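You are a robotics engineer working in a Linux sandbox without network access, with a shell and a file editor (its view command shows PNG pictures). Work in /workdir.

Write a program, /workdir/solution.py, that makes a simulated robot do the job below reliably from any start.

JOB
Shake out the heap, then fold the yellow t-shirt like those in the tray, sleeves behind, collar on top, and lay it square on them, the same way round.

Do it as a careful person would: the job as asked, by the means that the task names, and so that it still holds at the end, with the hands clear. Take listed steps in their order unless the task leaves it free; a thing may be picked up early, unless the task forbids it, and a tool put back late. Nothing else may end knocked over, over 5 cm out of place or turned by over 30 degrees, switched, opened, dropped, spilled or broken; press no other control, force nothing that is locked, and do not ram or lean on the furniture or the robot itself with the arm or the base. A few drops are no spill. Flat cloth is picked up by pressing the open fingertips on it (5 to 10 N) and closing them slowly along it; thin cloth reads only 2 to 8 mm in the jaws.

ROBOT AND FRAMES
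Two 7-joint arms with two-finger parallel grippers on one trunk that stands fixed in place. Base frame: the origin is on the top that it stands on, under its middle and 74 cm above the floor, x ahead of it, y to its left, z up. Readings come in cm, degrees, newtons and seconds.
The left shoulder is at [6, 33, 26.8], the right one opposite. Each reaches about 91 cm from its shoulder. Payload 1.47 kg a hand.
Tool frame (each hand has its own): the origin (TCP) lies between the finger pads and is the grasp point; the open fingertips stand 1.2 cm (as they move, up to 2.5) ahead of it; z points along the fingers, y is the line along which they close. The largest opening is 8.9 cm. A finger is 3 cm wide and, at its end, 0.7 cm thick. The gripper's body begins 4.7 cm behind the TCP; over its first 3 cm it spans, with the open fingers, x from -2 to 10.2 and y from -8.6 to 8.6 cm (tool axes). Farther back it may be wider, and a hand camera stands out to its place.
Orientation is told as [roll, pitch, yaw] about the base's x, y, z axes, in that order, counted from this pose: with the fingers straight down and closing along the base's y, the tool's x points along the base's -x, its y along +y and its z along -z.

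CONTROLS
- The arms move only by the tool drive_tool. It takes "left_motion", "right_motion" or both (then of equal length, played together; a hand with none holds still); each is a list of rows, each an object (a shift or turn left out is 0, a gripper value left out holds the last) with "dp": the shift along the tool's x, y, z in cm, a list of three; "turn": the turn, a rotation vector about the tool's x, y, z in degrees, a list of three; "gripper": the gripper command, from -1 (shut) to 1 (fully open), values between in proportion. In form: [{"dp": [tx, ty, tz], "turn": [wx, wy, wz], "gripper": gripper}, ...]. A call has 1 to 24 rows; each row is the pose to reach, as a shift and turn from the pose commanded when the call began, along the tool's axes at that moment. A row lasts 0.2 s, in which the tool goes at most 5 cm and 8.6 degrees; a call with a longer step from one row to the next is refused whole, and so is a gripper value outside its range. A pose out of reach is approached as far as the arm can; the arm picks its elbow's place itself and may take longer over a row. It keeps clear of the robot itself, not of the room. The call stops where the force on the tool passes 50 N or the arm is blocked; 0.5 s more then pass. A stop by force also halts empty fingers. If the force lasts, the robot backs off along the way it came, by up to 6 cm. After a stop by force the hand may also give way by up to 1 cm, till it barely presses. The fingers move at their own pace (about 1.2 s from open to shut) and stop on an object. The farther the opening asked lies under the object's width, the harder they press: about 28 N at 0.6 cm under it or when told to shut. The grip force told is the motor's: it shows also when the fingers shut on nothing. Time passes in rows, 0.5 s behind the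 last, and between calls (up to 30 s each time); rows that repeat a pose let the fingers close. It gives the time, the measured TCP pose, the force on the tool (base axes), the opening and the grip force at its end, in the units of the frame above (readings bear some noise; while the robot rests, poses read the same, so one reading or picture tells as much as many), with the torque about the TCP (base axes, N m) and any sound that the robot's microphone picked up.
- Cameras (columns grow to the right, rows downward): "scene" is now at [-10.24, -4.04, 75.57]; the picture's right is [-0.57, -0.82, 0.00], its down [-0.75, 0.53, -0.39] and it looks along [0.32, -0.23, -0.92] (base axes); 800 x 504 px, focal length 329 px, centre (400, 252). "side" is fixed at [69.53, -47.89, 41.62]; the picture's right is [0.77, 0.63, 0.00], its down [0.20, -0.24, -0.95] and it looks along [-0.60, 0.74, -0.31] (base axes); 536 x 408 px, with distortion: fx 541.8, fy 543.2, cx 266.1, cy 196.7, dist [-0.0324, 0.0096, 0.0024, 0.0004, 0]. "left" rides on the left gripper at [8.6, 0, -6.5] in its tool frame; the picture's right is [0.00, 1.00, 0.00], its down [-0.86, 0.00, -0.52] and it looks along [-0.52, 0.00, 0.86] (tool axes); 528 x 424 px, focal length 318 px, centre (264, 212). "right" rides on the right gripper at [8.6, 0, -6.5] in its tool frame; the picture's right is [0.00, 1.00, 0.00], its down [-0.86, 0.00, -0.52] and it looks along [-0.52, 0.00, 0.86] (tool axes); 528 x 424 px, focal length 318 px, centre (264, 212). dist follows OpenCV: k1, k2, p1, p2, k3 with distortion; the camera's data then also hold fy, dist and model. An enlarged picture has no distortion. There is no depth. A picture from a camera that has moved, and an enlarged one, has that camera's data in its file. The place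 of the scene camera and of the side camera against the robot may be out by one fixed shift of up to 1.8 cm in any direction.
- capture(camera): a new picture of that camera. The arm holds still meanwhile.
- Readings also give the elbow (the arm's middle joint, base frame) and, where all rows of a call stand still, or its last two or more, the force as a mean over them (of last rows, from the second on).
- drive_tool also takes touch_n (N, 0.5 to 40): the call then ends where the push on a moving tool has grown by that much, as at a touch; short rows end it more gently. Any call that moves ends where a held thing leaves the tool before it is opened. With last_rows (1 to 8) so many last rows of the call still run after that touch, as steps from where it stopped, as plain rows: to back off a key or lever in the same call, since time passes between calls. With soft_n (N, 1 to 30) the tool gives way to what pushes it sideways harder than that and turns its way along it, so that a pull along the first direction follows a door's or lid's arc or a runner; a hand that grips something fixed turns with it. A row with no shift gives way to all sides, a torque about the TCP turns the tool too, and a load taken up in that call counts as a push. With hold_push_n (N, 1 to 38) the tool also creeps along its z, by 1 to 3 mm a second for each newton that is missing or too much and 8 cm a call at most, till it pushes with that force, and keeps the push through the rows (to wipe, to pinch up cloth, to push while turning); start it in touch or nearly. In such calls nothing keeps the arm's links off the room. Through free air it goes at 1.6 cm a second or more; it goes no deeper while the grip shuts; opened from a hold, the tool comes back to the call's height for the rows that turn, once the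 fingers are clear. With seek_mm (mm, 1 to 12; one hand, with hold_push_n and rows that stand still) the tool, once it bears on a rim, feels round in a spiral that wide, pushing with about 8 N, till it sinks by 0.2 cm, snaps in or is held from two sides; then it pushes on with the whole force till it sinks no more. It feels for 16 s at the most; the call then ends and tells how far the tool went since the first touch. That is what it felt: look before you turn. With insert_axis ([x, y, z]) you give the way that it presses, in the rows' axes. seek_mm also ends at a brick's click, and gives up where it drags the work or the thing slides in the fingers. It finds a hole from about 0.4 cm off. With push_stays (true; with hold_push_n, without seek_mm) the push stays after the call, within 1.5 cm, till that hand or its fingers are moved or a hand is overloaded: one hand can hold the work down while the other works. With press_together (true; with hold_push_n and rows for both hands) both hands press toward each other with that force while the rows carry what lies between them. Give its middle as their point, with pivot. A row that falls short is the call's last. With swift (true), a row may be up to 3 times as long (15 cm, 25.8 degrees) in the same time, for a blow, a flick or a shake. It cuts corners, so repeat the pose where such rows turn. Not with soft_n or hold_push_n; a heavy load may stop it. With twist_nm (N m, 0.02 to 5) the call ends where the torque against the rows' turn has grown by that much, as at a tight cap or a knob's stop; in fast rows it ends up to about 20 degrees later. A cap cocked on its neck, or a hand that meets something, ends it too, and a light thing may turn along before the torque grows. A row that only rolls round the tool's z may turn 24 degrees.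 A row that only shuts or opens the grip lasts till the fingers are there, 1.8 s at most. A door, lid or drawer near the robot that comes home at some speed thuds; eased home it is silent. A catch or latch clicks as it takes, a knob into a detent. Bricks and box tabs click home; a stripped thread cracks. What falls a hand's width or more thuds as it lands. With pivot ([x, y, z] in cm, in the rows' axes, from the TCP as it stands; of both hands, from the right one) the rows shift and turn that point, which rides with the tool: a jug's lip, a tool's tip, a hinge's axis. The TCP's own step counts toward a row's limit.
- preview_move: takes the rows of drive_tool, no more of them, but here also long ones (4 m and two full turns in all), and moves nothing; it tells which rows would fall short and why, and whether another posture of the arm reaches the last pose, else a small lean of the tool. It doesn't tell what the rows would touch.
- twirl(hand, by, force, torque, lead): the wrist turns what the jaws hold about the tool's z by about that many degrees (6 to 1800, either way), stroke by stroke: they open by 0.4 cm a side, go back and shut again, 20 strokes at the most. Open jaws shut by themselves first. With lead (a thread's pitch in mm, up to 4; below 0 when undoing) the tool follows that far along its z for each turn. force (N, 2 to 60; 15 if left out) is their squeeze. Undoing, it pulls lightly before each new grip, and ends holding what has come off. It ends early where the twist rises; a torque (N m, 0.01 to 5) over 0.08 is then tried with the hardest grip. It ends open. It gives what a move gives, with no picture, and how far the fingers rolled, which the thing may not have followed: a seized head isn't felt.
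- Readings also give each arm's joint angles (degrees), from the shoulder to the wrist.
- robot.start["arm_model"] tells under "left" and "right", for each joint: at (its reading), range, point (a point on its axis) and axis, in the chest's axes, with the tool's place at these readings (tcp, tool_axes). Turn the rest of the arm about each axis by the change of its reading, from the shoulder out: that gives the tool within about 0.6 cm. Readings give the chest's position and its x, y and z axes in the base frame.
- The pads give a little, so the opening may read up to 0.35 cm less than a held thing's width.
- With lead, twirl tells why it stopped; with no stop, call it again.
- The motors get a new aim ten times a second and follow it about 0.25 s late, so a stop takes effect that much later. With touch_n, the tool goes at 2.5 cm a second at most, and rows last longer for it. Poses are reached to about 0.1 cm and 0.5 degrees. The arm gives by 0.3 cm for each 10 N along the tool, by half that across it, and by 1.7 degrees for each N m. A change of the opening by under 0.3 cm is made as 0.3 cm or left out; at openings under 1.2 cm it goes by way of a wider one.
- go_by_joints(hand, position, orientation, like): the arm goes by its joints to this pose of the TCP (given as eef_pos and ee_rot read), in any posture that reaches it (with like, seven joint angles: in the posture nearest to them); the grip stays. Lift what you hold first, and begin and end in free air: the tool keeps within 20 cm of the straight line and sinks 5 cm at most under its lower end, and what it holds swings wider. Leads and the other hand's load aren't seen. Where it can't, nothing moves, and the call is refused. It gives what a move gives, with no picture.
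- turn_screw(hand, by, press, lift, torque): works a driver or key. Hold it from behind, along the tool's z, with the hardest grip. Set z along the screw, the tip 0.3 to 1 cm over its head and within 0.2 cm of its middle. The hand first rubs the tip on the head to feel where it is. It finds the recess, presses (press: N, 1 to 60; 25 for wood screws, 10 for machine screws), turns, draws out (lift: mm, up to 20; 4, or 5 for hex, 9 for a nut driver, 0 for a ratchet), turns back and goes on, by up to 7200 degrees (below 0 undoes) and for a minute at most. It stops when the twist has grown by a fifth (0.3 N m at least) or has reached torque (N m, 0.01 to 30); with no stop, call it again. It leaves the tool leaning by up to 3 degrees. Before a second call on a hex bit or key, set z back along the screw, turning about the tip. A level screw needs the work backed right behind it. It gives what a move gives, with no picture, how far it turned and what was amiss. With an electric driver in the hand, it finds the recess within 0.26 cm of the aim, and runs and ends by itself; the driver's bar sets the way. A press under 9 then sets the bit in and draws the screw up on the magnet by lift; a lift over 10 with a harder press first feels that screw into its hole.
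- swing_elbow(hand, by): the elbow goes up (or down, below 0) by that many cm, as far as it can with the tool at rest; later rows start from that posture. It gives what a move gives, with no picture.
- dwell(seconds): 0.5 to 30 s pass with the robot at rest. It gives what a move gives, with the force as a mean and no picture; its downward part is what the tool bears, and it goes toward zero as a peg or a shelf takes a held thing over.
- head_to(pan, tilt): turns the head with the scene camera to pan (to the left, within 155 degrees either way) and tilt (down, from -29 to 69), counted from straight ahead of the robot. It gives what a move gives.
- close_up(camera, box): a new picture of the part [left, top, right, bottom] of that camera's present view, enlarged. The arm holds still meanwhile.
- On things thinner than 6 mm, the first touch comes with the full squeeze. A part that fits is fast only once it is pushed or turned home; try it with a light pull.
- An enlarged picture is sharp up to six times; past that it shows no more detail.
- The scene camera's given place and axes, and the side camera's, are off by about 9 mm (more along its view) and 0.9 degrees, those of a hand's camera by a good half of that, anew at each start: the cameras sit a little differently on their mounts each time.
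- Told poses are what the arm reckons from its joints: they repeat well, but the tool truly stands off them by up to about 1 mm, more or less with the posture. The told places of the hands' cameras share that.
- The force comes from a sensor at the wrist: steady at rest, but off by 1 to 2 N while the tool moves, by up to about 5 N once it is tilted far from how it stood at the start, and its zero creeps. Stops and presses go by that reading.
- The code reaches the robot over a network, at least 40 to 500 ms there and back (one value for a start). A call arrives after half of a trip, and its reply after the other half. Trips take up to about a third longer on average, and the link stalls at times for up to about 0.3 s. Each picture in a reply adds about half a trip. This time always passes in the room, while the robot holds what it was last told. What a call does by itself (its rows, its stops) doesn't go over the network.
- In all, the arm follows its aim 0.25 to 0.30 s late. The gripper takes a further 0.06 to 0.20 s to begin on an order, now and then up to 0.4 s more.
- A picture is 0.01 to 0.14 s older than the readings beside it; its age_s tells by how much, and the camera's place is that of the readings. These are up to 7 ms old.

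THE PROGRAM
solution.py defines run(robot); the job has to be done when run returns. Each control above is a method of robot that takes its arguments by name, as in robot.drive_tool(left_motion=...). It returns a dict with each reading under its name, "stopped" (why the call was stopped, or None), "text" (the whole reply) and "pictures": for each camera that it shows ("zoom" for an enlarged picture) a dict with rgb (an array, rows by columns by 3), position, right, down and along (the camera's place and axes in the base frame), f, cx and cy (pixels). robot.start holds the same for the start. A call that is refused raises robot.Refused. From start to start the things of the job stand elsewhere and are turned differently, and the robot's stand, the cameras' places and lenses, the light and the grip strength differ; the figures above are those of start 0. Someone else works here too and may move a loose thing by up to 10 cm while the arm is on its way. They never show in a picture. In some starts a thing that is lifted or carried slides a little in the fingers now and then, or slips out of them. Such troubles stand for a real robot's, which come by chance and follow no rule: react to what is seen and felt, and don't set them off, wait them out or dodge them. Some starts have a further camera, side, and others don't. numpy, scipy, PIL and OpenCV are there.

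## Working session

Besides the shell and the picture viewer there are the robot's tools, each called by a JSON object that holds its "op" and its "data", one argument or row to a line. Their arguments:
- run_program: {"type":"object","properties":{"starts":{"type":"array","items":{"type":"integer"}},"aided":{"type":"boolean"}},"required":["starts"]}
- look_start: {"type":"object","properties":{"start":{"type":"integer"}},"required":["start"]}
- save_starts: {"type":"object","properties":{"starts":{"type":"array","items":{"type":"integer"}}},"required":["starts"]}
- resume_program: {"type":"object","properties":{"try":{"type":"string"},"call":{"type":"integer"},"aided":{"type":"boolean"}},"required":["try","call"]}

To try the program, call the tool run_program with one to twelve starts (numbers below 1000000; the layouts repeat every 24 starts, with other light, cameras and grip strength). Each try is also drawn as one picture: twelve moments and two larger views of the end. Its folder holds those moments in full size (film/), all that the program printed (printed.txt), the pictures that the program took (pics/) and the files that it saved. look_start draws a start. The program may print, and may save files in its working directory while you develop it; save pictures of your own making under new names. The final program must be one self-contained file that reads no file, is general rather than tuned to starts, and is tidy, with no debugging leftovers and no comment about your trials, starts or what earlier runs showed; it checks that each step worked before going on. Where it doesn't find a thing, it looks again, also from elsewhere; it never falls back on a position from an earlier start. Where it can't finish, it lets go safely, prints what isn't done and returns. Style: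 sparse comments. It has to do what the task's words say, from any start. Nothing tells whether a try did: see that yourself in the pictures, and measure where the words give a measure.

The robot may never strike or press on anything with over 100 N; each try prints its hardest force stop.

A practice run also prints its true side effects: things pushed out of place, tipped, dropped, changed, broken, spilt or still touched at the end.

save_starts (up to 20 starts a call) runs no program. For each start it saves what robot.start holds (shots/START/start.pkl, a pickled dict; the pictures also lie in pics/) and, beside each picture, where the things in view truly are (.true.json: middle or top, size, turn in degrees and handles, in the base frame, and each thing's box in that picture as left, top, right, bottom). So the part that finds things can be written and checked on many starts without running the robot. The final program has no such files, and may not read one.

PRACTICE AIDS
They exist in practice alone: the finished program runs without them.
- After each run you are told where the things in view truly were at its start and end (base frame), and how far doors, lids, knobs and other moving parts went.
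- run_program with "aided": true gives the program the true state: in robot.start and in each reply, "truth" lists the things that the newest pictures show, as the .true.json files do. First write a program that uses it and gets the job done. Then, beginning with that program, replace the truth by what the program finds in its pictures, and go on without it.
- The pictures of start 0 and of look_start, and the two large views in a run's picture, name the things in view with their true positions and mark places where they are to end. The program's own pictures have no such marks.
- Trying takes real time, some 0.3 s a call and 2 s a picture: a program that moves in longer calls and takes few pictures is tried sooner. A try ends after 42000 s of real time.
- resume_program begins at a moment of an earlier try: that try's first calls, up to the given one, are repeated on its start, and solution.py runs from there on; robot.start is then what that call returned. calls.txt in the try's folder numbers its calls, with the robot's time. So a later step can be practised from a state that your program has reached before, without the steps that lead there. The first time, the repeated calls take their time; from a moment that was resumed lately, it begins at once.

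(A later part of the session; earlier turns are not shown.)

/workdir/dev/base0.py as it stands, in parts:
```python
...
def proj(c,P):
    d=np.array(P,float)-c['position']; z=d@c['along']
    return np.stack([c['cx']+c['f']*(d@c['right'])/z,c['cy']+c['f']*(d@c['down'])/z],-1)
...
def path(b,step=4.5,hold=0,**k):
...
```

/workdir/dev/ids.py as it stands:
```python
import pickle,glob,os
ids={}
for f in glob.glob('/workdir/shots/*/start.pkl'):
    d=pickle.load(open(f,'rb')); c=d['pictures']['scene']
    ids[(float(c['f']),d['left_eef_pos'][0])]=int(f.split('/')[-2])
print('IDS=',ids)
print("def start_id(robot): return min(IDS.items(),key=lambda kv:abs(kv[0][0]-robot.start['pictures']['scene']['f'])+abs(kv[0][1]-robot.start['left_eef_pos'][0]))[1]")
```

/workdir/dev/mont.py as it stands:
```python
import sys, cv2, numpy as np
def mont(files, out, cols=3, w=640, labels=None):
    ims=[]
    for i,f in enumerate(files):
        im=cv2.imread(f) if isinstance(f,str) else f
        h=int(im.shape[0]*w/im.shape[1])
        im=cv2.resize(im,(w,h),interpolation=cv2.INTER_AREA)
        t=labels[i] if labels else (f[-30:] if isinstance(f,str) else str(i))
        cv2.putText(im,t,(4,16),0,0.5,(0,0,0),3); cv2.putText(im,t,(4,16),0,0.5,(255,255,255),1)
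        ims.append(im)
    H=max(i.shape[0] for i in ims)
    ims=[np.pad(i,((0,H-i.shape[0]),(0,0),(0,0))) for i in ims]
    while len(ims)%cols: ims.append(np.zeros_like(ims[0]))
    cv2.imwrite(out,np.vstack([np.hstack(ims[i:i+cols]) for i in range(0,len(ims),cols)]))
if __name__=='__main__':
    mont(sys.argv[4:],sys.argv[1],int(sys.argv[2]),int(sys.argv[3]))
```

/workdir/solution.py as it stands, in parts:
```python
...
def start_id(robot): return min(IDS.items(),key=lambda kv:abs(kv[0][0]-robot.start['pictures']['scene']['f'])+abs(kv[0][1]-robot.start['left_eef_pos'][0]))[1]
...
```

```bash
cd /workdir; grep -E '^(start|end)' runs/007_*/printed.txt; for s in 9 1; do grep -v '^\.\.\.' runs/007_start$s/printed.txt | sed -E 's/ \[[^][]*\]$//' | cut -c1-230; done; grep -A1 '^[678] ' runs/007_start33/printed.txt;  python3 dev/mont.py view/a.jpg 2 800 runs/007_start{9,1}/pics/*zoom.png
```

```text
runs/007_start1/printed.txt:start 1 10:57:57
runs/007_start1/printed.txt:end 11:08:17
runs/007_start2/printed.txt:start 2 10:58:05
runs/007_start2/printed.txt:end 10:58:39
runs/007_start33/printed.txt:start 33 10:57:58
runs/007_start33/printed.txt:end 11:05:56
runs/007_start4/printed.txt:start 4 10:58:05
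runs/007_start4/printed.txt:end 10:58:41
runs/007_start5/printed.txt:start 5 10:58:06
runs/007_start5/printed.txt:end 10:59:28
runs/007_start9/printed.txt:start 9 10:58:03
runs/007_start9/printed.txt:end 11:08:40
start 9 10:58:03
ik [ 21.  -4.   0. 135.  -0.  49.  76.] 0.00199979990771196
1 go_by_joints real 8.2 t 2.7 stop None
    left [44.95, 17.99, 14.97] [-0.2, -0.1, -124.9] [0.4, 0.2, 0.0] 8.88 0.1
ik [33. 30.  0. 89.  0. 61. 33.] 0.02102904635346197
2 go_by_joints real 12.1 t 7.0 stop None
    right [57.05, -0.34, 14.9] [-0.1, 0.0, 180.0] [0.0, 0.0, -0.1] 8.88 0.1
3 head_to real 3.6 t 8.2 stop None
4 capture real 1.4 t None stop None
5 drive_tool real 4.4 t 10.4 stop None
    left [45.03, 18.01, 14.97] [-0.2, -0.1, -124.9] [0.3, 0.0, -0.4] 3.96 0.1
    right [57.03, -0.32, 14.94] [-0.1, 0.1, -179.9] [0.0, 0.0, 0.1] 3.99 0.1
6 drive_tool real 15.1 t 12.1 stop None
    left [46.33, 17.59, 2.79] [-0.2, -0.2, -124.9] [0.2, -0.2, 2.0] 3.96 0.3
    right [56.65, -0.23, 2.96] [-0.3, 0.1, -180.0] [0.1, -0.3, 3.9] 4.03 0.5
7 drive_tool real 228.1 t 21.1 stop None
    left [46.44, 17.58, 2.85] [0.2, -0.1, -124.9] [-0.5, 0.0, 6.3] 0.53 17.6
    right [56.63, -0.08, 2.87] [-0.4, 0.1, -179.8] [-0.3, 1.1, 6.1] 0.4 6.1
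8 drive_tool real 80.3 t 25.3 stop None
    left [35.97, 31.81, 47.83] [-0.1, -0.3, 179.9] [0.5, -0.3, -0.2] 0.49 28.1
    right [35.96, -3.85, 47.6] [0.0, 0.0, -179.7] [0.4, -0.2, -0.4] 0.36 5.4
   T {'centre': [35.0, 16.2, 33.2], 'top_z': 47.2, 'own_corners': [[37.6, 5.4, 12.5], [31.2, 26.1, 18.5], [36.5, 31.9, 45.7], [36.4, -4.7, 43.5]], 'lies_open': 0.22, 'neck': [29.0, 17.4, 33.1]}
9 close_up real 5.7 t None stop None
   T {'centre': [34.9, 16.2, 33.2], 'top_z': 47.2, 'own_corners': [[36.6, 5.3, 12.5], [30.9, 25.4, 18.6], [36.5, 31.9, 45.7], [36.4, -4.8, 43.5]], 'lies_open': 0.22, 'neck': [29.0, 17.3, 33.0]}
10 drive_tool real 52.5 t 28.3 stop None
    left [36.02, 31.84, 47.87] [-0.1, -0.3, 179.9] [0.3, -0.3, -0.5] 0.49 28.1
    right [35.94, -3.86, 47.65] [-0.1, 0.1, -179.8] [0.1, 0.4, -0.5] 0.36 5.6
   T {'centre': [34.7, 16.2, 33.2], 'top_z': 47.3, 'own_corners': [[36.6, 5.2, 12.4], [30.4, 27.8, 18.3], [36.6, 31.9, 45.8], [36.4, -4.7, 43.6]], 'lies_open': 0.22, 'neck': [28.8, 17.2, 33.1]}
11 drive_tool real 58.8 t 31.8 stop stopped in row 2 (left hand): the force on the tool changed by as much as was asked; the commanded pose now lies on the row's line, as far along as the tool got
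    left [35.97, 37.45, 47.94] [0.0, -0.3, 180.0] [0.3, -4.0, -0.5] 0.49 27.9
    right [35.9, -9.39, 47.83] [-0.2, 0.0, 179.9] [0.2, 3.7, -0.5] 0.43 6.7
   T {'centre': [35.1, 16.6, 37.7], 'top_z': 47.3, 'own_corners': [[35.7, 4.4, 17.9], [35.1, 33.0, 19.9], [36.6, 37.5, 45.8], [36.2, -8.5, 43.7]], 'lies_open': 0.15, 'neck': [34.2, 15.5, 38.0]}
12 close_up real 5.5 t None stop None
   T {'centre': [35.0, 16.5, 37.7], 'top_z': 47.3, 'own_corners': [[35.9, 4.0, 17.9], [35.1, 32.7, 19.8], [36.6, 37.5, 45.8], [36.2, -8.5, 43.7]], 'lies_open': 0.15, 'neck': [34.0, 15.5, 38.0]}
13 drive_tool real 89.7 t 36.6 stop None
    left [68.16, 36.66, 3.16] [0.0, 0.0, 180.0] [0.1, -2.4, 1.4] 0.43 27.7
    right [68.13, -8.6, 3.13] [-0.2, 0.0, 179.8] [0.0, 2.4, 1.9] 0.4 6.5
   T {'centre': [59.4, 16.3, 0.7], 'top_z': 2.9, 'own_corners': [[40.0, 2.6, 0.2], [41.8, 33.6, 0.4], [68.8, 36.7, 1.1], [68.2, -7.7, 0.1]], 'lies_open': 0.64, 'neck': [58.5, 15.5, 0.6]}
14 drive_tool real 33.0 t 38.4 stop None
    left [68.08, 36.72, 3.08] [-0.1, -0.1, -180.0] [0.1, 0.0, 0.1] 4.46 0.1
    right [68.08, -8.57, 3.02] [-0.2, 0.0, 179.8] [-0.1, 0.2, 0.1] 4.39 0.1
15 drive_tool real 28.7 t 42.6 stop None
    left [40.05, 59.94, 30.06] [-0.2, -0.1, 180.0] [0.0, 0.1, 0.0] 4.46 0.1
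    right [40.22, -40.05, 30.19] [-0.1, 0.1, 179.8] [0.2, 0.3, 0.1] 4.39 0.1
   T {'centre': [59.7, 18.1, 0.8], 'top_z': 3.6, 'own_corners': [[41.5, 2.6, 0.2], [41.4, 34.2, 0.2], [69.0, 37.4, 0.7], [69.6, -3.7, 0.1]], 'lies_open': 0.64, 'neck': [58.3, 17.3, 0.7]}
16 close_up real 2.2 t None stop None
   T {'centre': [59.7, 18.1, 0.8], 'top_z': 3.6, 'own_corners': [[41.5, 2.6, 0.2], [41.4, 34.2, 0.2], [69.0, 37.4, 0.7], [69.6, -3.7, 0.1]], 'lies_open': 0.64, 'neck': [58.3, 17.3, 0.7]}
17 dwell real 2.8 t 44.3 stop None
18 dwell real 2.7 t 45.6 stop None
19 dwell real 2.3 t 46.8 stop None
end 11:08:40
start 1 10:57:57
ik [-43. -30.   0. 133.  -0.  77. -13.] 0.005856640004035359
1 go_by_joints real 8.7 t 3.6 stop None
    right [30.01, -55.02, 29.99] [0.1, -0.1, 150.0] [-0.1, -0.1, -0.2] 8.89 0.1
2 head_to real 3.9 t 5.2 stop None
3 capture real 3.1 t None stop None
ik [ 71.   4.   0. 126.   0.  50.  36.] 0.00162447213631164
4 go_by_joints real 13.9 t 10.3 stop None
    left [20.78, -10.63, 14.96] [0.0, -0.2, 144.9] [-0.1, 0.1, -0.2] 8.89 0.1
5 drive_tool real 5.3 t 12.0 stop None
    left [20.8, -10.62, 14.96] [0.0, -0.2, 144.9] [0.0, 0.1, -0.1] 4.0 0.1
6 drive_tool real 18.5 t 13.6 stop None
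    left [20.86, -10.74, 2.92] [0.2, 0.0, 144.9] [-0.2, 0.9, 6.2] 4.03 0.6
7 drive_tool real 232.6 t 21.7 stop None
    left [20.85, -10.85, 2.95] [0.4, 0.2, 145.0] [-0.6, -0.4, 6.3] 0.79 4.9
8 drive_tool real 82.0 t 25.5 stop None
    left [31.88, 14.86, 57.99] [-0.6, 0.2, -180.0] [0.0, -0.2, -0.9] 0.47 25.0
   T {'centre': [30.2, 16.0, 34.4], 'top_z': 57.2, 'own_corners': [[29.9, 14.6, 13.4], [31.1, 20.7, 29.1], [34.5, 14.9, 54.7], [27.7, 21.8, 14.4]], 'lies_open': 0.11, 'neck': [37.1, 14.3, 34.9]}
9 close_up real 5.6 t None stop None
   T {'centre': [30.3, 15.4, 34.3], 'top_z': 57.2, 'own_corners': [[31.4, 13.7, 13.5], [29.8, 19.8, 28.9], [34.5, 14.9, 54.7], [26.0, 19.8, 14.1]], 'lies_open': 0.11, 'neck': [37.2, 15.2, 34.9]}
10 drive_tool real 56.3 t 28.9 stop None
    left [31.93, 14.86, 58.03] [-0.5, 0.0, 179.9] [-0.1, 0.3, -0.9] 0.47 25.1
   T {'centre': [29.9, 14.6, 34.3], 'top_z': 57.3, 'own_corners': [[29.9, 11.9, 13.4], [29.5, 19.3, 28.9], [34.5, 14.9, 54.8], [26.1, 18.3, 13.9]], 'lies_open': 0.1, 'neck': [36.6, 13.9, 34.7]}
11 close_up real 5.3 t None stop None
   T {'centre': [30.0, 14.6, 34.3], 'top_z': 57.3, 'own_corners': [[30.1, 11.8, 13.3], [29.4, 19.1, 28.8], [34.5, 14.9, 54.8], [26.0, 18.0, 13.8]], 'lies_open': 0.1, 'neck': [36.8, 14.1, 34.7]}
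12 drive_tool real 93.4 t 34.3 stop None
    left [26.13, -22.23, 3.22] [-0.4, 0.1, 180.0] [0.0, 1.1, 6.0] 0.47 24.5
   T {'centre': [25.6, -2.7, 1.4], 'top_z': 4.2, 'own_corners': [[33.2, 12.8, 0.2], [28.3, 3.0, 3.3], [28.9, -21.6, 0.7], [26.2, 18.4, 1.0]], 'lies_open': 0.39, 'neck': [34.0, -5.4, 0.2]}
13 drive_tool real 44.9 t 36.8 stop None
    left [26.16, -22.42, 3.33] [-0.5, 0.0, 180.0] [0.0, 0.1, 0.0] 4.46 0.1
14 drive_tool real 36.2 t 42.4 stop None
    left [39.91, 45.29, 29.62] [-0.5, 0.0, 179.9] [0.1, 0.3, 0.0] 4.46 0.0
   T {'centre': [25.6, -3.0, 1.4], 'top_z': 4.2, 'own_corners': [[33.2, 12.6, 0.2], [28.3, 2.9, 3.3], [28.4, -25.4, 1.8], [26.2, 18.2, 1.0]], 'lies_open': 0.42, 'neck': [34.0, -5.6, 0.2]}
15 close_up real 2.1 t None stop None
   T {'centre': [25.6, -3.0, 1.4], 'top_z': 4.2, 'own_corners': [[33.2, 12.6, 0.2], [28.3, 2.9, 3.3], [28.4, -25.4, 1.8], [26.2, 18.2, 1.0]], 'lies_open': 0.42, 'neck': [34.0, -5.6, 0.2]}
16 dwell real 3.2 t 43.9 stop None
17 dwell real 3.2 t 45.2 stop None
18 dwell real 2.7 t 46.4 stop None
end 11:08:17
6 drive_tool real 23.5 t 10.5 stop None
    left [43.61, 9.57, 3.36] [1.0, 0.0, -120.0] [1.7, -2.0, 10.8] 4.2 3.3 [24.2, 14.9, 7.4, 135.4, -3.9, 28.8, 94.7]
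7 drive_tool real 340.4 t 23.6 stop None
    left [43.29, 9.78, 2.99] [0.2, 0.1, -120.2] [-0.1, 0.1, 5.1] 0.0 15.9 [24.3, 15.3, 7.3, 135.5, -4.1, 29.3, 94.6]
8 drive_tool real 39.0 t 27.5 stop None
    left [32.09, 15.07, 57.77] [0.1, -0.3, -179.9] [0.0, 0.2, -0.2] 0.0 15.6 [26.6, -9.4, 5.9, 64.5, 1.5, 125.0, 33.3]
```

View /workdir/view/a.jpg

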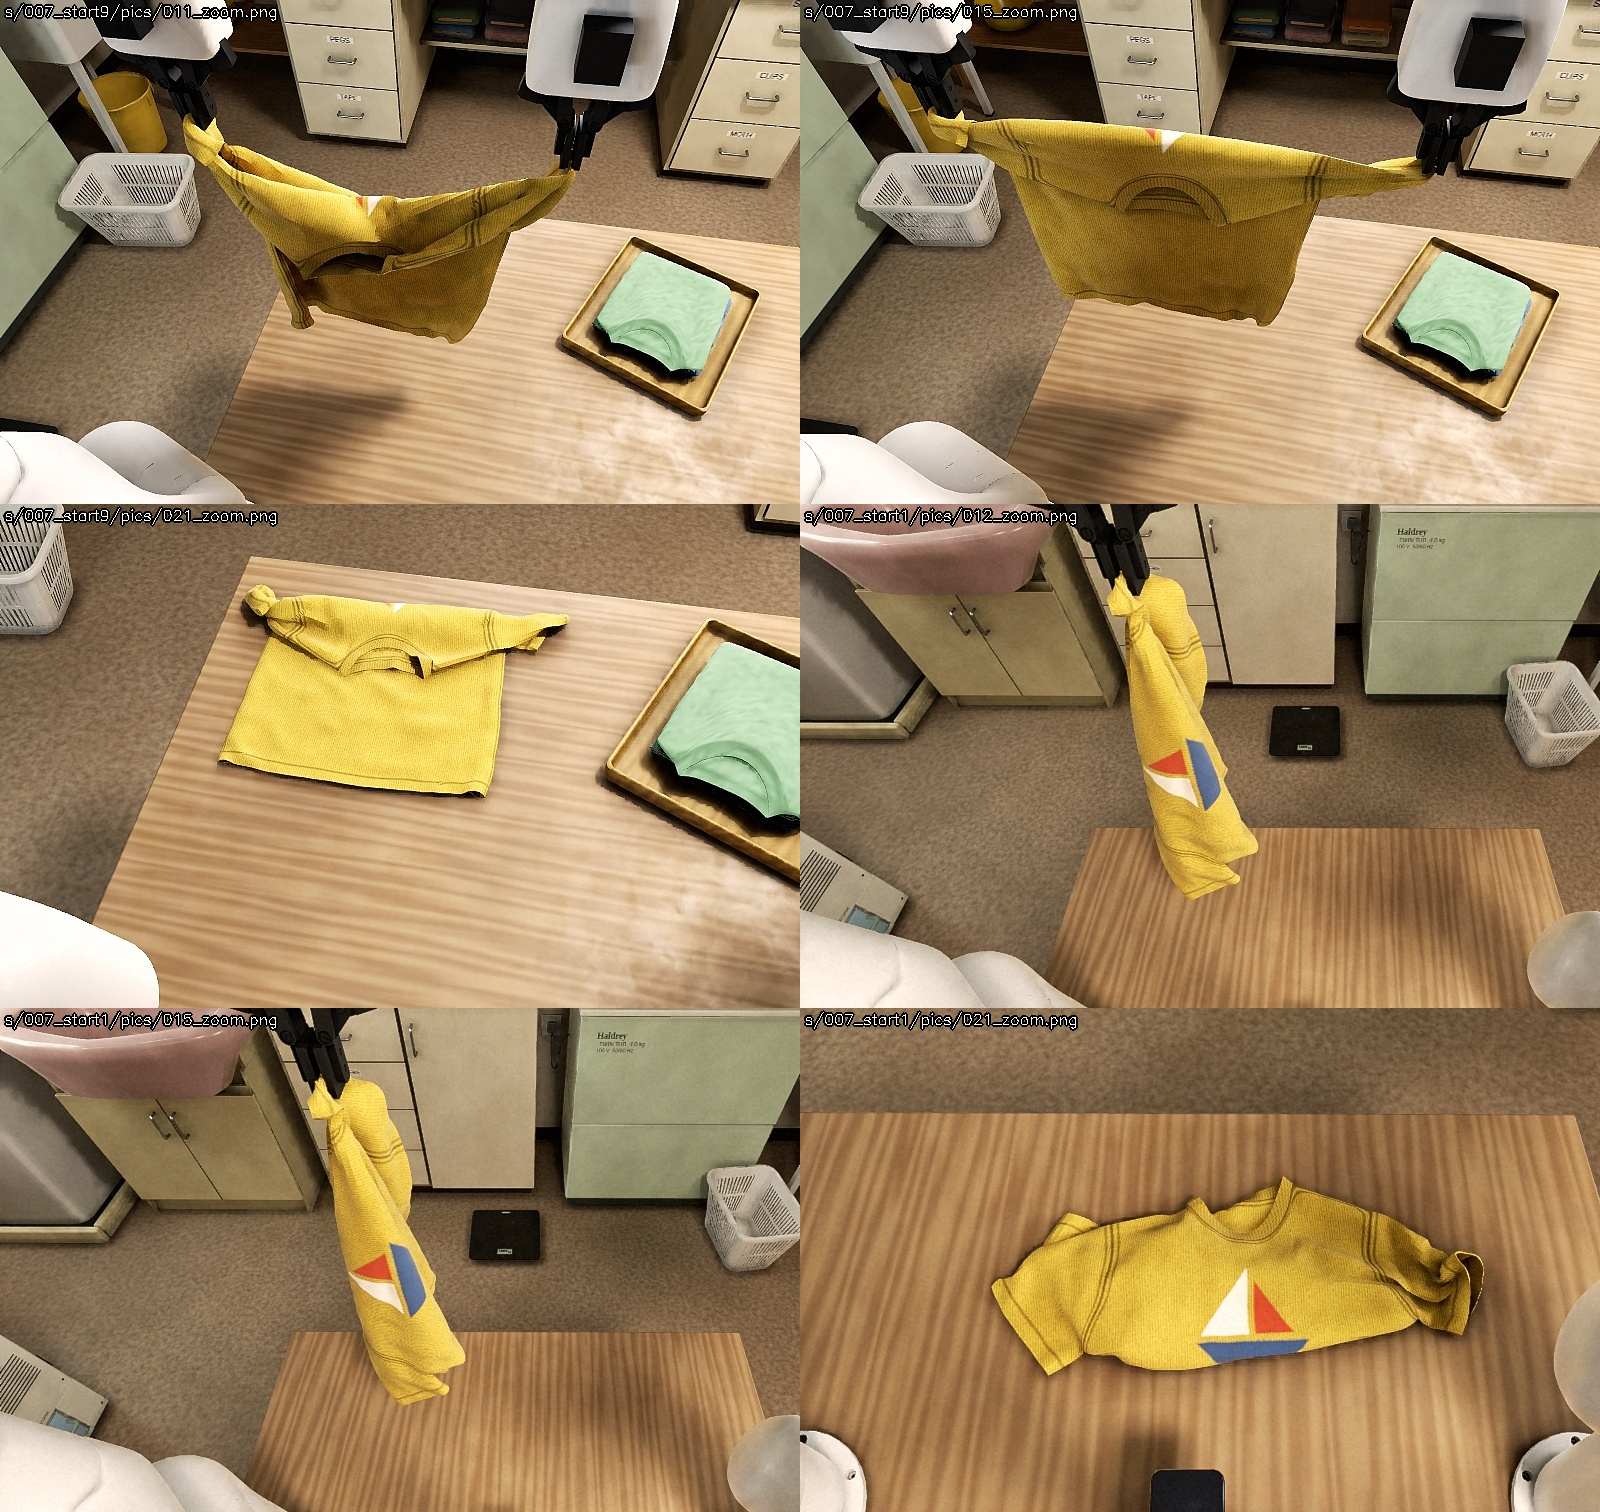

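```bash
cd /workdir; for s in 2 4 5; do echo == $s; grep -E '^-?[0-9]+ -?[0-9]+ ' runs/007_start$s/printed.txt | sed -E "s/right hand would fall short: row 1 \(row 1: //; s/the arm would meet the robot's body/BODY/; s/no clear posture reaches the last pose from here/NOPOST/; s/it does with the tool turned by//; s/degrees about the base axes//" | cut -c1-110 | paste - - ; done
cat >> dev/base0.py <<'E'
def load(f):
    import json
    c={k:(np.array(v) if isinstance(v,list) else v) for k,v in json.load(open(f[:-4]+'.json')).items()}; c['rgb']=cv2.imread(f)[...,::-1].copy(); return c
def topview(c,x0,x1,y0,y1,z=0,s=10,grid=True):
    X,Y=np.meshgrid(np.arange(x1,x0,-1/s),np.arange(y1,y0,-1/s),indexing='ij')
    u=proj(c,np.stack([X,Y,X*0+z],-1)).astype(np.float32)
    im=cv2.remap(c['rgb'],u[...,0],u[...,1],cv2.INTER_LINEAR)[...,::-1].copy()
    if grid:
        for x in range(int(np.ceil(x0/5))*5,int(x1)+1,5):
            for y in range(int(np.ceil(y0/5))*5,int(y1)+1,5):
                cv2.circle(im,(int((y1-y)*s),int((x1-x)*s)),1+(x%10==0 and y%10==0),(255,0,0),-1)
                if x%10==0 and y%10==0:
                    cv2.putText(im,str(x),(0,int((x1-x)*s)+4),0,.45,(255,255,255),1); cv2.putText(im,str(y),(int((y1-y)*s)-8,12),0,.45,(255,255,255),1)
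    return im
E
python3 - <<'E'
import sys; sys.path.insert(0,'dev')
from base0 import *; from mont import mont
mont([topview(load('runs/007_start9/pics/021_zoom.png'),35,75,-12,44,.4,15),topview(load('runs/007_start1/pics/021_zoom.png'),5,45,-30,26,1,15),topview(load('runs/004_start3/pics/005_right.png'),26,66,-57,-1,4.5,15),topview(load('shots/16/pics/000_scene.png'),-45,45,-63,63,0,7)],'view/a.jpg',2,840)
E
```

```text
== 2
0 -24 joint 2, 4 at its end (1 is at the shoulder); short by 16.1 cm and 26.0 degrees; NOPOST;  [0.0, -15.0, 0	0 -20 joint 2, 4 at its end (1 is at the shoulder); short by 13.0 cm and 21.0 degrees; another posture of the 
0 -16 BODY; short by 2.7 cm and 4.0 degrees; another posture of the arm reaches the last pose)	0 -12 BODY; short by 2.4 cm and 4.0 degrees; NOPOST;  [11.0, 11.0, 0.0] )
0 -6 BODY; short by 6.6 cm and 11.0 degrees; NOPOST;  [21.0, 21.0, 0.0] )	0 0 BODY; short by 11.3 cm and 17.0 degrees; NOPOST)
5 -24 joint 2, 4 at its end (1 is at the shoulder); short by 12.3 cm and 23.0 degrees; NOPOST;  [-21.0, -21.0,	5 -20 joint 4 at its end (1 is at the shoulder); short by 9.8 cm and 19.0 degrees; another posture of the arm 
5 -16 BODY; short by 5.5 cm and 11.0 degrees; another posture of the arm reaches the last pose)	5 -12 every row is in reach
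5 -6 BODY; short by 2.7 cm and 5.0 degrees; NOPOST)	5 0 BODY; short by 7.0 cm and 12.0 degrees; NOPOST)
10 -24 joint 4 at its end (1 is at the shoulder); short by 9.1 cm and 20.0 degrees; NOPOST;  [-15.0, 0.0, 0.0]	10 -20 joint 2, 4 at its end (1 is at the shoulder); short by 5.9 cm and 13.0 degrees; another posture of the 
10 -16 BODY; short by 1.1 cm and 3.0 degrees; NOPOST;  [0.0, 15.0, 0.0] )	10 -12 every row is in reach
10 -6 every row is in reach	10 0 BODY; short by 2.0 cm and 4.0 degrees; NOPOST)
14 -24 joint 2, 4 at its end (1 is at the shoulder); short by 5.5 cm and 13.0 degrees; another posture of the 	14 -20 joint 4 at its end (1 is at the shoulder); short by 2.8 cm and 7.0 degrees; another posture of the arm 
14 -16 every row is in reach	14 -12 every row is in reach
14 -6 every row is in reach	14 0 every row is in reach
18 -24 joint 4 at its end (1 is at the shoulder); short by 2.6 cm and 7.0 degrees; another posture of the arm 	18 -20 every row is in reach
18 -16 every row is in reach	18 -12 every row is in reach
18 -6 every row is in reach	18 0 every row is in reach
== 4
0 -24 BODY; short by 11.3 cm and 14.0 degrees; NOPOST)	0 -20 BODY; short by 7.7 cm and 10.0 degrees; NOPOST;  [-19.0, -21.0, 9.0] )
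0 -16 BODY; short by 3.0 cm and 4.0 degrees; another posture of the arm reaches the last pose)	0 -12 every row is in reach
0 -6 BODY; short by 7.6 cm and 9.0 degrees; NOPOST)	0 0 BODY; short by 9.0 cm and 10.0 degrees; NOPOST)
5 -24 BODY; short by 9.4 cm and 13.0 degrees; NOPOST)	5 -20 BODY; short by 4.2 cm and 6.0 degrees; NOPOST;  [-14.0, 0.0, 6.0] )
5 -16 every row is in reach	5 -12 every row is in reach
5 -6 BODY; short by 2.5 cm and 4.0 degrees; NOPOST)	5 0 every row is in reach
10 -24 BODY; short by 4.1 cm and 7.0 degrees; NOPOST)	10 -20 BODY; short by 1.2 cm and 2.0 degrees; NOPOST;  [-10.0, -11.0, 4.0] )
10 -16 every row is in reach	10 -12 every row is in reach
10 -6 every row is in reach	10 0 every row is in reach
14 -24 BODY; short by 0.6 cm and 1.0 degrees; NOPOST;  [-27.0, 0.0, 13.0] )	14 -20 every row is in reach
14 -16 every row is in reach	14 -12 every row is in reach
14 -6 every row is in reach	14 0 every row is in reach
18 -24 every row is in reach	18 -20 every row is in reach
18 -16 every row is in reach	18 -12 every row is in reach
18 -6 every row is in reach	18 0 every row is in reach
== 5
0 -24 joint 2, 4 at its end (1 is at the shoulder); short by 16.2 cm and 16.0 degrees; NOPOST)	0 -20 joint 2, 4 at its end (1 is at the shoulder); short by 13.2 cm and 14.0 degrees; NOPOST;  [-11.0, -11.0,
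0 -16 every row is in reach	0 -12 every row is in reach
0 -6 BODY; short by 7.3 cm and 7.0 degrees; NOPOST)	0 0 BODY; short by 8.7 cm and 8.0 degrees; NOPOST)
5 -24 joint 2, 4 at its end (1 is at the shoulder); short by 12.4 cm and 14.0 degrees; NOPOST)	5 -20 joint 2, 4 at its end (1 is at the shoulder); short by 9.7 cm and 12.0 degrees; NOPOST;  [-21.0, -21.0, 
5 -16 BODY; short by 6.7 cm and 8.0 degrees; another posture of the arm reaches the last pose)	5 -12 every row is in reach
5 -6 BODY; short by 2.3 cm and 3.0 degrees; NOPOST)	5 0 BODY; short by 2.7 cm and 3.0 degrees; NOPOST;  [0.0, 15.0, 0.0] )
10 -24 joint 4 at its end (1 is at the shoulder); short by 9.1 cm and 13.0 degrees; NOPOST)	10 -20 joint 2, 4 at its end (1 is at the shoulder); short by 6.0 cm and 9.0 degrees; NOPOST;  [-15.0, 0.0, 0.
10 -16 BODY; short by 2.1 cm and 3.0 degrees; NOPOST;  [15.0, 0.0, 0.0] )	10 -12 every row is in reach
10 -6 every row is in reach	10 0 every row is in reach
14 -24 joint 4 at its end (1 is at the shoulder); short by 6.3 cm and 10.0 degrees; NOPOST)	14 -20 joint 4 at its end (1 is at the shoulder); short by 3.0 cm and 5.0 degrees; another posture of the arm 
14 -16 every row is in reach	14 -12 every row is in reach
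14 -6 every row is in reach	14 0 every row is in reach
18 -24 joint 4 at its end (1 is at the shoulder); short by 2.8 cm and 5.0 degrees; another posture of the arm 	18 -20 BODY; short by 0.9 cm and 2.0 degrees; another posture of the arm reaches the last pose)
18 -16 every row is in reach	18 -12 every row is in reach
18 -6 every row is in reach	18 0 every row is in reach
```

View /workdir/view/a.jpg

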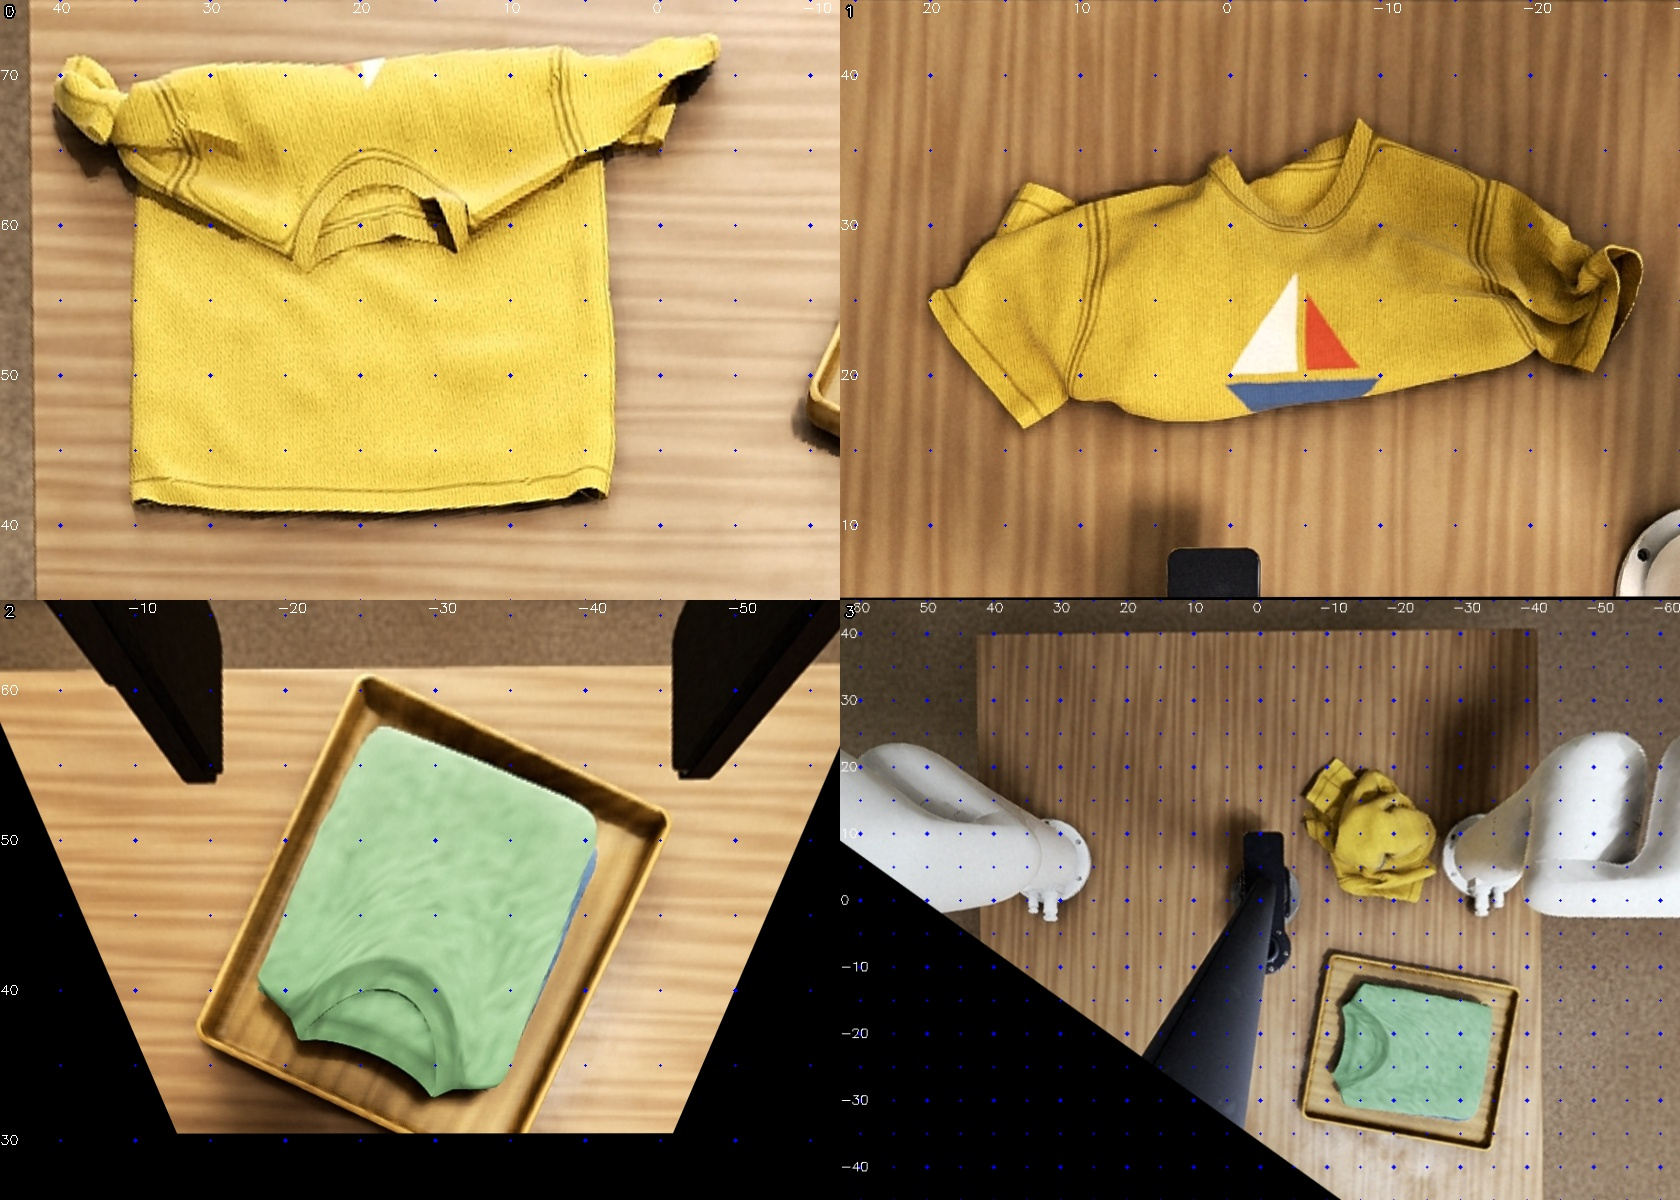

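```bash
cd /workdir; mkdir -p src
cat > src/a_motion.py <<'E'
"""Shake out a heaped t-shirt, fold it and stack it on the pile in the tray.

Units are cm, degrees and newtons, in the robot's base frame.
"""
import itertools

import cv2
import numpy as np
from scipy import ndimage
from scipy.optimize import least_squares, minimize
from scipy.spatial import cKDTree
from scipy.spatial.transform import Rotation

HANDS = ("left", "right")
OTHER = {"left": "right", "right": "left"}
SIDE = {"left": 1, "right": -1}
SHOULDER = {hand: np.array([6.0, 33.0 * SIDE[hand], 26.8]) for hand in HANDS}
UPPER_ARM, FOREARM, WRIST_OFFSET, HAND_LENGTH = 29.8, 35.1, 7.6, 24.7
FULL_OPENING = 8.9
TOOL_DOWN = np.diag([-1.0, 1.0, -1.0])

# A pose is [x, y, z, heading of the tool's x, lean of the wrist to x and to y, opening].
XY, Z, HEADING, LEAN, OPENING = slice(0, 2), 2, 3, slice(4, 6), 6


class Setback(Exception):
    """A step did not work; the job can go on from a fresh look."""


class GiveUp(Exception):
    """The job cannot be finished."""


def unit(vector):
    vector = np.asarray(vector, float)
    return vector / np.maximum(np.linalg.norm(vector, axis=-1, keepdims=True), 1e-9)


def length(vector):
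    return np.linalg.norm(vector, axis=-1)


def direction(angle):
    return np.stack([np.cos(np.radians(angle)), np.sin(np.radians(angle))], -1)


def bearing(vector):
    vector = np.asarray(vector, float)
    return np.degrees(np.arctan2(vector[..., 1], vector[..., 0]))


def wrap(angle):
    return (angle + 180) % 360 - 180


def pose(xy, z, heading, lean=(0, 0), opening=0.0):
    return np.array([xy[0], xy[1], z, heading, lean[0], lean[1], opening], float)


def altered(base, xy=None, z=None, heading=None, lean=None, opening=None):
    result = base.copy()
    for index, value in ((XY, xy), (Z, z), (HEADING, heading), (LEAN, lean), (OPENING, opening)):
        if value is not None:
            result[index] = value
    return result


def tool_axes(poses):
    zero = np.zeros_like(poses[..., 0])
    tilt = Rotation.from_rotvec(np.stack([-poses[..., 5], poses[..., 4], zero], -1), degrees=True)
    spin = Rotation.from_rotvec(np.stack([zero, zero, poses[..., HEADING] + 180], -1), degrees=True)
    return (tilt * spin).as_matrix() @ TOOL_DOWN


def tip_reach(opening):
    """How far the fingertips stand ahead of the TCP."""
    return 5.5 * np.sqrt(1 - (opening / 11 - 0.164) ** 2) - 3.0


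def tip_pose(xy, z, heading, lean=(0, 0), opening=0.0):
    """The pose that has the point between the fingertips at the given place."""
    result = pose(xy, z, heading, lean, opening)
    result[:3] -= tip_reach(opening) * tool_axes(result)[:, 2]
    return result


def tip_of(at):
    return at[:3] + tip_reach(at[OPENING]) * tool_axes(at)[:, 2]


def azimuth(hand, xy):
    """Bearing from the shoulder, continuous on the way through the robot's middle."""
    inward = 70 * SIDE[hand]
    return wrap(bearing(np.asarray(xy)[..., :2] - SHOULDER[hand][:2]) - inward) + inward


def rest_pose(hand):
    xy = (30, 50 * SIDE[hand])
    return pose(xy, 24, azimuth(hand, xy), opening=4.0)


def swing(hand, start, goal, count=4):
    """Way points from start to goal that go round the arm's own column."""
    shares = np.linspace(0, 1, count + 1)[1:]
    way = start + np.outer(shares, goal - start)
    ends = np.array([start[XY], goal[XY]])
    radius = np.interp(shares, (0, 1), length(ends - SHOULDER[hand][:2]))
    angle = np.interp(shares, (0, 1), azimuth(hand, ends))
    way[:, XY] = SHOULDER[hand][:2] + radius[:, None] * direction(angle)
    return list(way)


def subdivide(ways, step, turn):
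    """Cuts the hands' ways (start included) into common rows."""
    ways = {hand: np.array(way) for hand, way in ways.items()}
    need = 1e-3
    for way in ways.values():
        change = np.diff(way, axis=0)
        spin, tilt = np.abs(change[:, HEADING]), length(change[:, LEAN])
        angle = np.hypot(spin + 0.4 * np.minimum(spin, tilt), tilt)
        need = np.maximum(need, np.maximum(length(change[:, :3]) / step, angle / turn))
    marks = np.concatenate([i + np.arange(1, n + 1) / n for i, n in enumerate(np.ceil(need))])
    return {hand: np.stack([np.interp(marks, np.arange(len(way)), column) for column in way.T], -1)
            for hand, way in ways.items()}


def arm_spheres(hand, poses):
    """A rough sphere model of the arm with its elbow up, and its margin to the joint limits."""
    axes = tool_axes(poses)
    tool_x, tool_y, tool_z = axes[..., 0], axes[..., 1], axes[..., 2]
    tcp, shoulder = poses[:, :3], SHOULDER[hand]
    top = tcp - HAND_LENGTH * tool_z
    outward = unit((top - shoulder) * (1, 1, 0))
    offset = unit(np.cross(np.cross((0, 0, 1), outward), tool_z))
    for _ in range(2):
        wrist = top + WRIST_OFFSET * offset
        span = length(wrist - shoulder)[:, None]
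        line = unit(wrist - shoulder)
        foot = np.clip((span ** 2 + UPPER_ARM ** 2 - FOREARM ** 2) / (2 * span), -29, 29)
        up = unit(np.cross(line, np.cross((0, 0, 1), outward)))
        elbow = shoulder + foot * line + np.sqrt(UPPER_ARM ** 2 - foot ** 2) * up
        forearm = unit(elbow - wrist)
        forearm += 0.23 * np.cross(np.cross((0, 0, 1), outward), forearm)
        offset = unit(forearm - tool_z * np.sum(forearm * tool_z, -1, keepdims=True) + 0.1 * offset)
    roll = np.degrees(np.arccos(np.clip(-np.sum(offset * tool_x, -1), -1, 1)))
    roll = np.maximum(roll, np.abs(poses[:, HEADING] - azimuth(hand, top)) - 30)
    limits = np.min([span[:, 0] - 12.5, 64.5 - span[:, 0], (172 - roll) / 6], axis=0)
    body = tcp - 8 * tool_z
    spheres = [(tcp, 2.5), (body + 4 * tool_y, 3.5), (body - 4 * tool_y, 3.5),
               (body + 8.5 * tool_x, 2.5), (tcp - 16 * tool_z, 4.5), (top, 5), (wrist, 5.5)]
    spheres += [(wrist + share * (elbow - wrist), 5.5) for share in (0.25, 0.5, 0.75, 1)]
    spheres += [((elbow + shoulder) / 2, 7)]
    return np.stack([s[0] for s in spheres], 1), np.array([s[1] for s in spheres]), limits


MAST = np.array([(0, 0, 2, 4.8), (3, 0, 8, 3), (-7, 0, 6, 4), (-13, 0, 76, 8)]
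                + [(-0.18 * z + 1.5, 0, z, 2) for z in range(12, 70, 5)])
COLUMNS = {hand: np.array([(*SHOULDER[hand][:2], z, r) for z, r in ((2, 6.5), (10, 6), (18, 6), (27, 9))])
           for hand in HANDS}


def margins(rows):
    """For each row, the least room in cm between the arms, the trunk and the joint limits."""
    def gap(centres, radii, others, other_radii):
        apart = length(centres[:, :, None] - others[..., None, :, :])
        return (apart - radii[:, None] - other_radii).min(axis=(1, 2))

    arms = {hand: arm_spheres(hand, np.atleast_2d(poses)) for hand, poses in rows.items()}
    room = []
    for hand, (centres, radii, limits) in arms.items():
        fixed, own = np.vstack([MAST, COLUMNS[OTHER[hand]]]), COLUMNS[hand]
        room += [limits, gap(centres, radii, fixed[:, :3], fixed[:, 3]),
                 gap(centres[:, :6], radii[:6], own[:, :3], own[:, 3])]
    if len(arms) == 2:
        room.append(gap(*arms["left"][:2], *arms["right"][:2]))
    return np.min(room, axis=0)


class Arms:
    """Moves the hands along ways, which are lists of poses, one list a hand."""

    def __init__(self, robot):
        self.robot = robot
        self.state = robot.start
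        self.opening = {hand: self.width(hand) for hand in HANDS}

    def call(self, name, **arguments):
        reply = getattr(self.robot, name)(**arguments)
        if "left_eef_pos" in reply:
            self.state = reply
        return reply

    def width(self, hand):
        return self.state[hand + "_width"]

    def force(self, hand):
        return np.array(self.state[hand + "_ft_force"], float)

    def at(self, hand):
        """The commanded pose: the measured one less what the arm gives under its load."""
        turn = Rotation.from_euler("xyz", self.state[hand + "_ee_rot"], degrees=True)
        axes = turn.as_matrix() @ TOOL_DOWN
        position = np.array(self.state[hand + "_eef_pos"]) - 0.025 * self.force(hand)
        lean = unit(-axes[:2, 2]) * np.degrees(np.arccos(np.clip(-axes[2, 2], -1, 1)))
        heading = bearing(Rotation.from_rotvec([lean[1], -lean[0], 0], degrees=True).apply(axes[:, 0]))
        near = azimuth(hand, position) + SIDE[hand] * self.state[hand + "_joint angles"][6]
        return pose(position, position[2], near + wrap(heading - near), lean, self.opening[hand])

    def motions(self, rows):
        result = {}
        for hand, poses in rows.items():
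            start = self.at(hand)
            frame = tool_axes(start)
            shifts = (poses[:, :3] - start[:3]) @ frame
            turns = Rotation.from_matrix(frame.T @ tool_axes(poses)).as_rotvec(degrees=True)
            grips = np.clip(2 * poses[:, OPENING] / FULL_OPENING - 1, -1, 1)
            result[hand + "_motion"] = [{"dp": dp.tolist(), "turn": turn.tolist(), "gripper": float(grip)}
                                        for dp, turn, grip in zip(shifts, turns, grips)]
        return result

    def rows(self, ways, step, turn):
        return subdivide({hand: [self.at(hand), *way] for hand, way in ways.items()}, step, turn)

    def follow(self, ways, step=4.0, **options):
        """Step is the travel a row; longer ones are run swiftly."""
        if step > 4.2:
            options["swift"] = True
        rows = self.rows(ways, step, min(2.2 * step, 22) if step > 4.2 else 7.0)
        count = len(next(iter(rows.values())))
        for part in np.array_split(np.arange(count), -(-count // 24)):
            chunk = {hand: poses[part] for hand, poses in rows.items()}
            try:
                reply = self.call("drive_tool", **self.motions(chunk), **options)
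            except self.robot.Refused as refusal:
                raise Setback(f"a move was refused: {refusal}")
            for hand, poses in chunk.items():
                self.opening[hand] = poses[-1, OPENING]
            if reply["stopped"]:
                if "touch_n" in options:
                    return reply
                raise Setback(reply["stopped"])
        return reply

    def room(self, ways):
        ways = {hand: ways.get(hand, [self.at(hand)] * len(next(iter(ways.values())))) for hand in HANDS}
        return margins(self.rows(ways, 7.0, 25.0)).min()

    def reachable(self, ways):
        rows = self.rows(ways, 100.0, 120.0)
        try:
            reply = self.robot.preview_move(**self.motions({hand: r[:24] for hand, r in rows.items()}))
        except self.robot.Refused:
            return False
        return "fall short" not in reply["text"]

    def park(self, hands=HANDS):
        """Takes the hands out of the camera's way, elbows up and wrists unwound."""
        far = [hand for hand in hands if length(self.at(hand)[:4] - rest_pose(hand)[:4]) > 3]
        ways = {hand: swing(hand, self.at(hand), rest_pose(hand)) for hand in far}
        try:
            if ways and self.room(ways) > 0:
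                self.follow(ways, 9.0)
        except Setback:
            pass
        for hand in hands:
            goal = rest_pose(hand)
            like = [-SIDE[hand] * goal[HEADING], -35.0, 0.0, 146.0, 0.0, 69.0, 0.0]
            if np.abs(np.array(self.state[hand + "_joint angles"]) - like).max() > 20:
                try:
                    self.call("go_by_joints", hand=hand, position=goal[:3].tolist(),
                              orientation=[0.0, 0.0, float(wrap(goal[HEADING] + 180))], like=like)
                except self.robot.Refused:
                    self.follow({hand: swing(hand, self.at(hand), goal)})


E
cat > dev/hook.py <<'E'

import time, pickle, sys
np.set_printoptions(suppress=True, precision=1, linewidth=200)
class Logged:
    def __init__(s, robot):
        s.r=robot; s.start=robot.start; s.Refused=robot.Refused; s.n=0; s.t0=time.time(); s.tr=None
    def __getattr__(s, name):
        def f(**k):
            s.n+=1
            try: o=getattr(s.r,name)(**k)
            except s.Refused as e:
                print(s.n,name,'REFUSED',e); raise
            ex={a:b for a,b in k.items() if not a.endswith('_motion') and a not in('like','position','orientation')}
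            nr=[len(b) for a,b in k.items() if a.endswith('_motion')]
            print('#%d'%s.n,name,nr[:1],ex,'T%.0f'%(time.time()-s.t0),'t',o.get('t'),o.get('stopped') or '',o['text'][:260] if name=='preview_move' else '',flush=True)
            if 'left_eef_pos' in o:
                for h in HANDS:
                    if h+'_motion' in k or k.get('hand')==h:
                        print('    ',h[0],*[o[h+q] for q in('_eef_pos','_ee_rot','_ft_force','_width','_finger_force')],np.round(o[h+'_joint angles']).astype(int))
                for l in o['text'].split('\n'):
                    if not l.startswith(('t:','left_','right_','chest','head','left joints','right joints')): print('     !',l[:300])
            for t in o.get('truth',[]):
                if 'yellow' in t['name'] and name=='drive_tool':
                    q=str([t.get(a) for a in('own_corners','neck','lies_open','top_z')])
                    if q!=s.tr: print('     T',q)
                    s.tr=q
            for c,p in o.get('pictures',{}).items():
                d=dict(p); d['rgb']=cv2.imencode('.png',p['rgb'])[1]; d['truth']=o.get('truth'); d['fix']=globals().get('FIX',lambda:None)()
                pickle.dump(d,open('p%03d.pkl'%s.n,'wb'))
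            return o
        return f
E
cat > dev/build.sh <<'E'
#!/bin/bash
# build.sh [experiment file]; without one, builds the clean program
cd /workdir
if [ -z "$1" ]; then cat src/*.py > solution.py; else
(cat src/*.py dev/hook.py; python3 dev/ids.py; cat "$@"; cat <<'X'

def run(robot):
    try: experiment(Logged(robot))
    except Exception:
        import traceback; traceback.print_exc(file=sys.stdout)
    print(' '*2600+'.')
X
) > solution.py; fi
python3 -c "import ast;ast.parse(open('solution.py').read())"
E
chmod +x dev/build.sh
cat > dev/e1.py <<'E'
def experiment(robot):
    a=Arms(robot); a.park()
    a.call('head_to',pan=0,tilt=62); c=a.call('capture',camera='scene')['pictures']['scene']
    rec=[]
    def shot(h):
        P=tip_of(a.at(h)); d=P-c['position']; z=d@c['along']; u=np.array([c['cx']+c['f']*(d@c['right'])/z,c['cy']+c['f']*(d@c['down'])/z])
        a.call('close_up',camera='scene',box=[int(u[0]-67),int(u[1]-42),int(u[0]+67),int(u[1]+42)]); rec.append((robot.n,a.at(h)))
    for (x,y,z) in ((32,30,3),(32,12,16)):
        g={h:tip_pose((x,y*SIDE[h]),z if h=='left' else max(z,9),0,(0,35*SIDE[h])) for h in HANDS}
        w={h:swing(h,a.at(h),g[h]) for h in HANDS}; print(a.room(w),a.reachable(w))
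        a.follow(w,9)
        for h in HANDS: print(a.at(h),g[h]); shot(h)
    a.park()
    a.call('head_to',pan=-110,tilt=69); c=a.call('capture',camera='scene')['pictures']['scene']
    pickle.dump(rec,open('rec.pkl','wb'))
    if start_id(robot) in (0,1,2,7):
        g=tip_pose((-20,-22),14,160)
        w={'right':swing('right',a.at('right'),pose((6,-13),32,40),3)+swing('right',pose((6,-13),32,40),g,3)}
        print(margins(a.rows(w,7,25)),a.reachable(w)); a.follow(w,8); print(a.at('right')); shot('right')
        pickle.dump(rec,open('rec.pkl','wb'))
        a.call('capture',camera='scene')
E
dev/build.sh dev/e1.py
```

```text
(no output)
```

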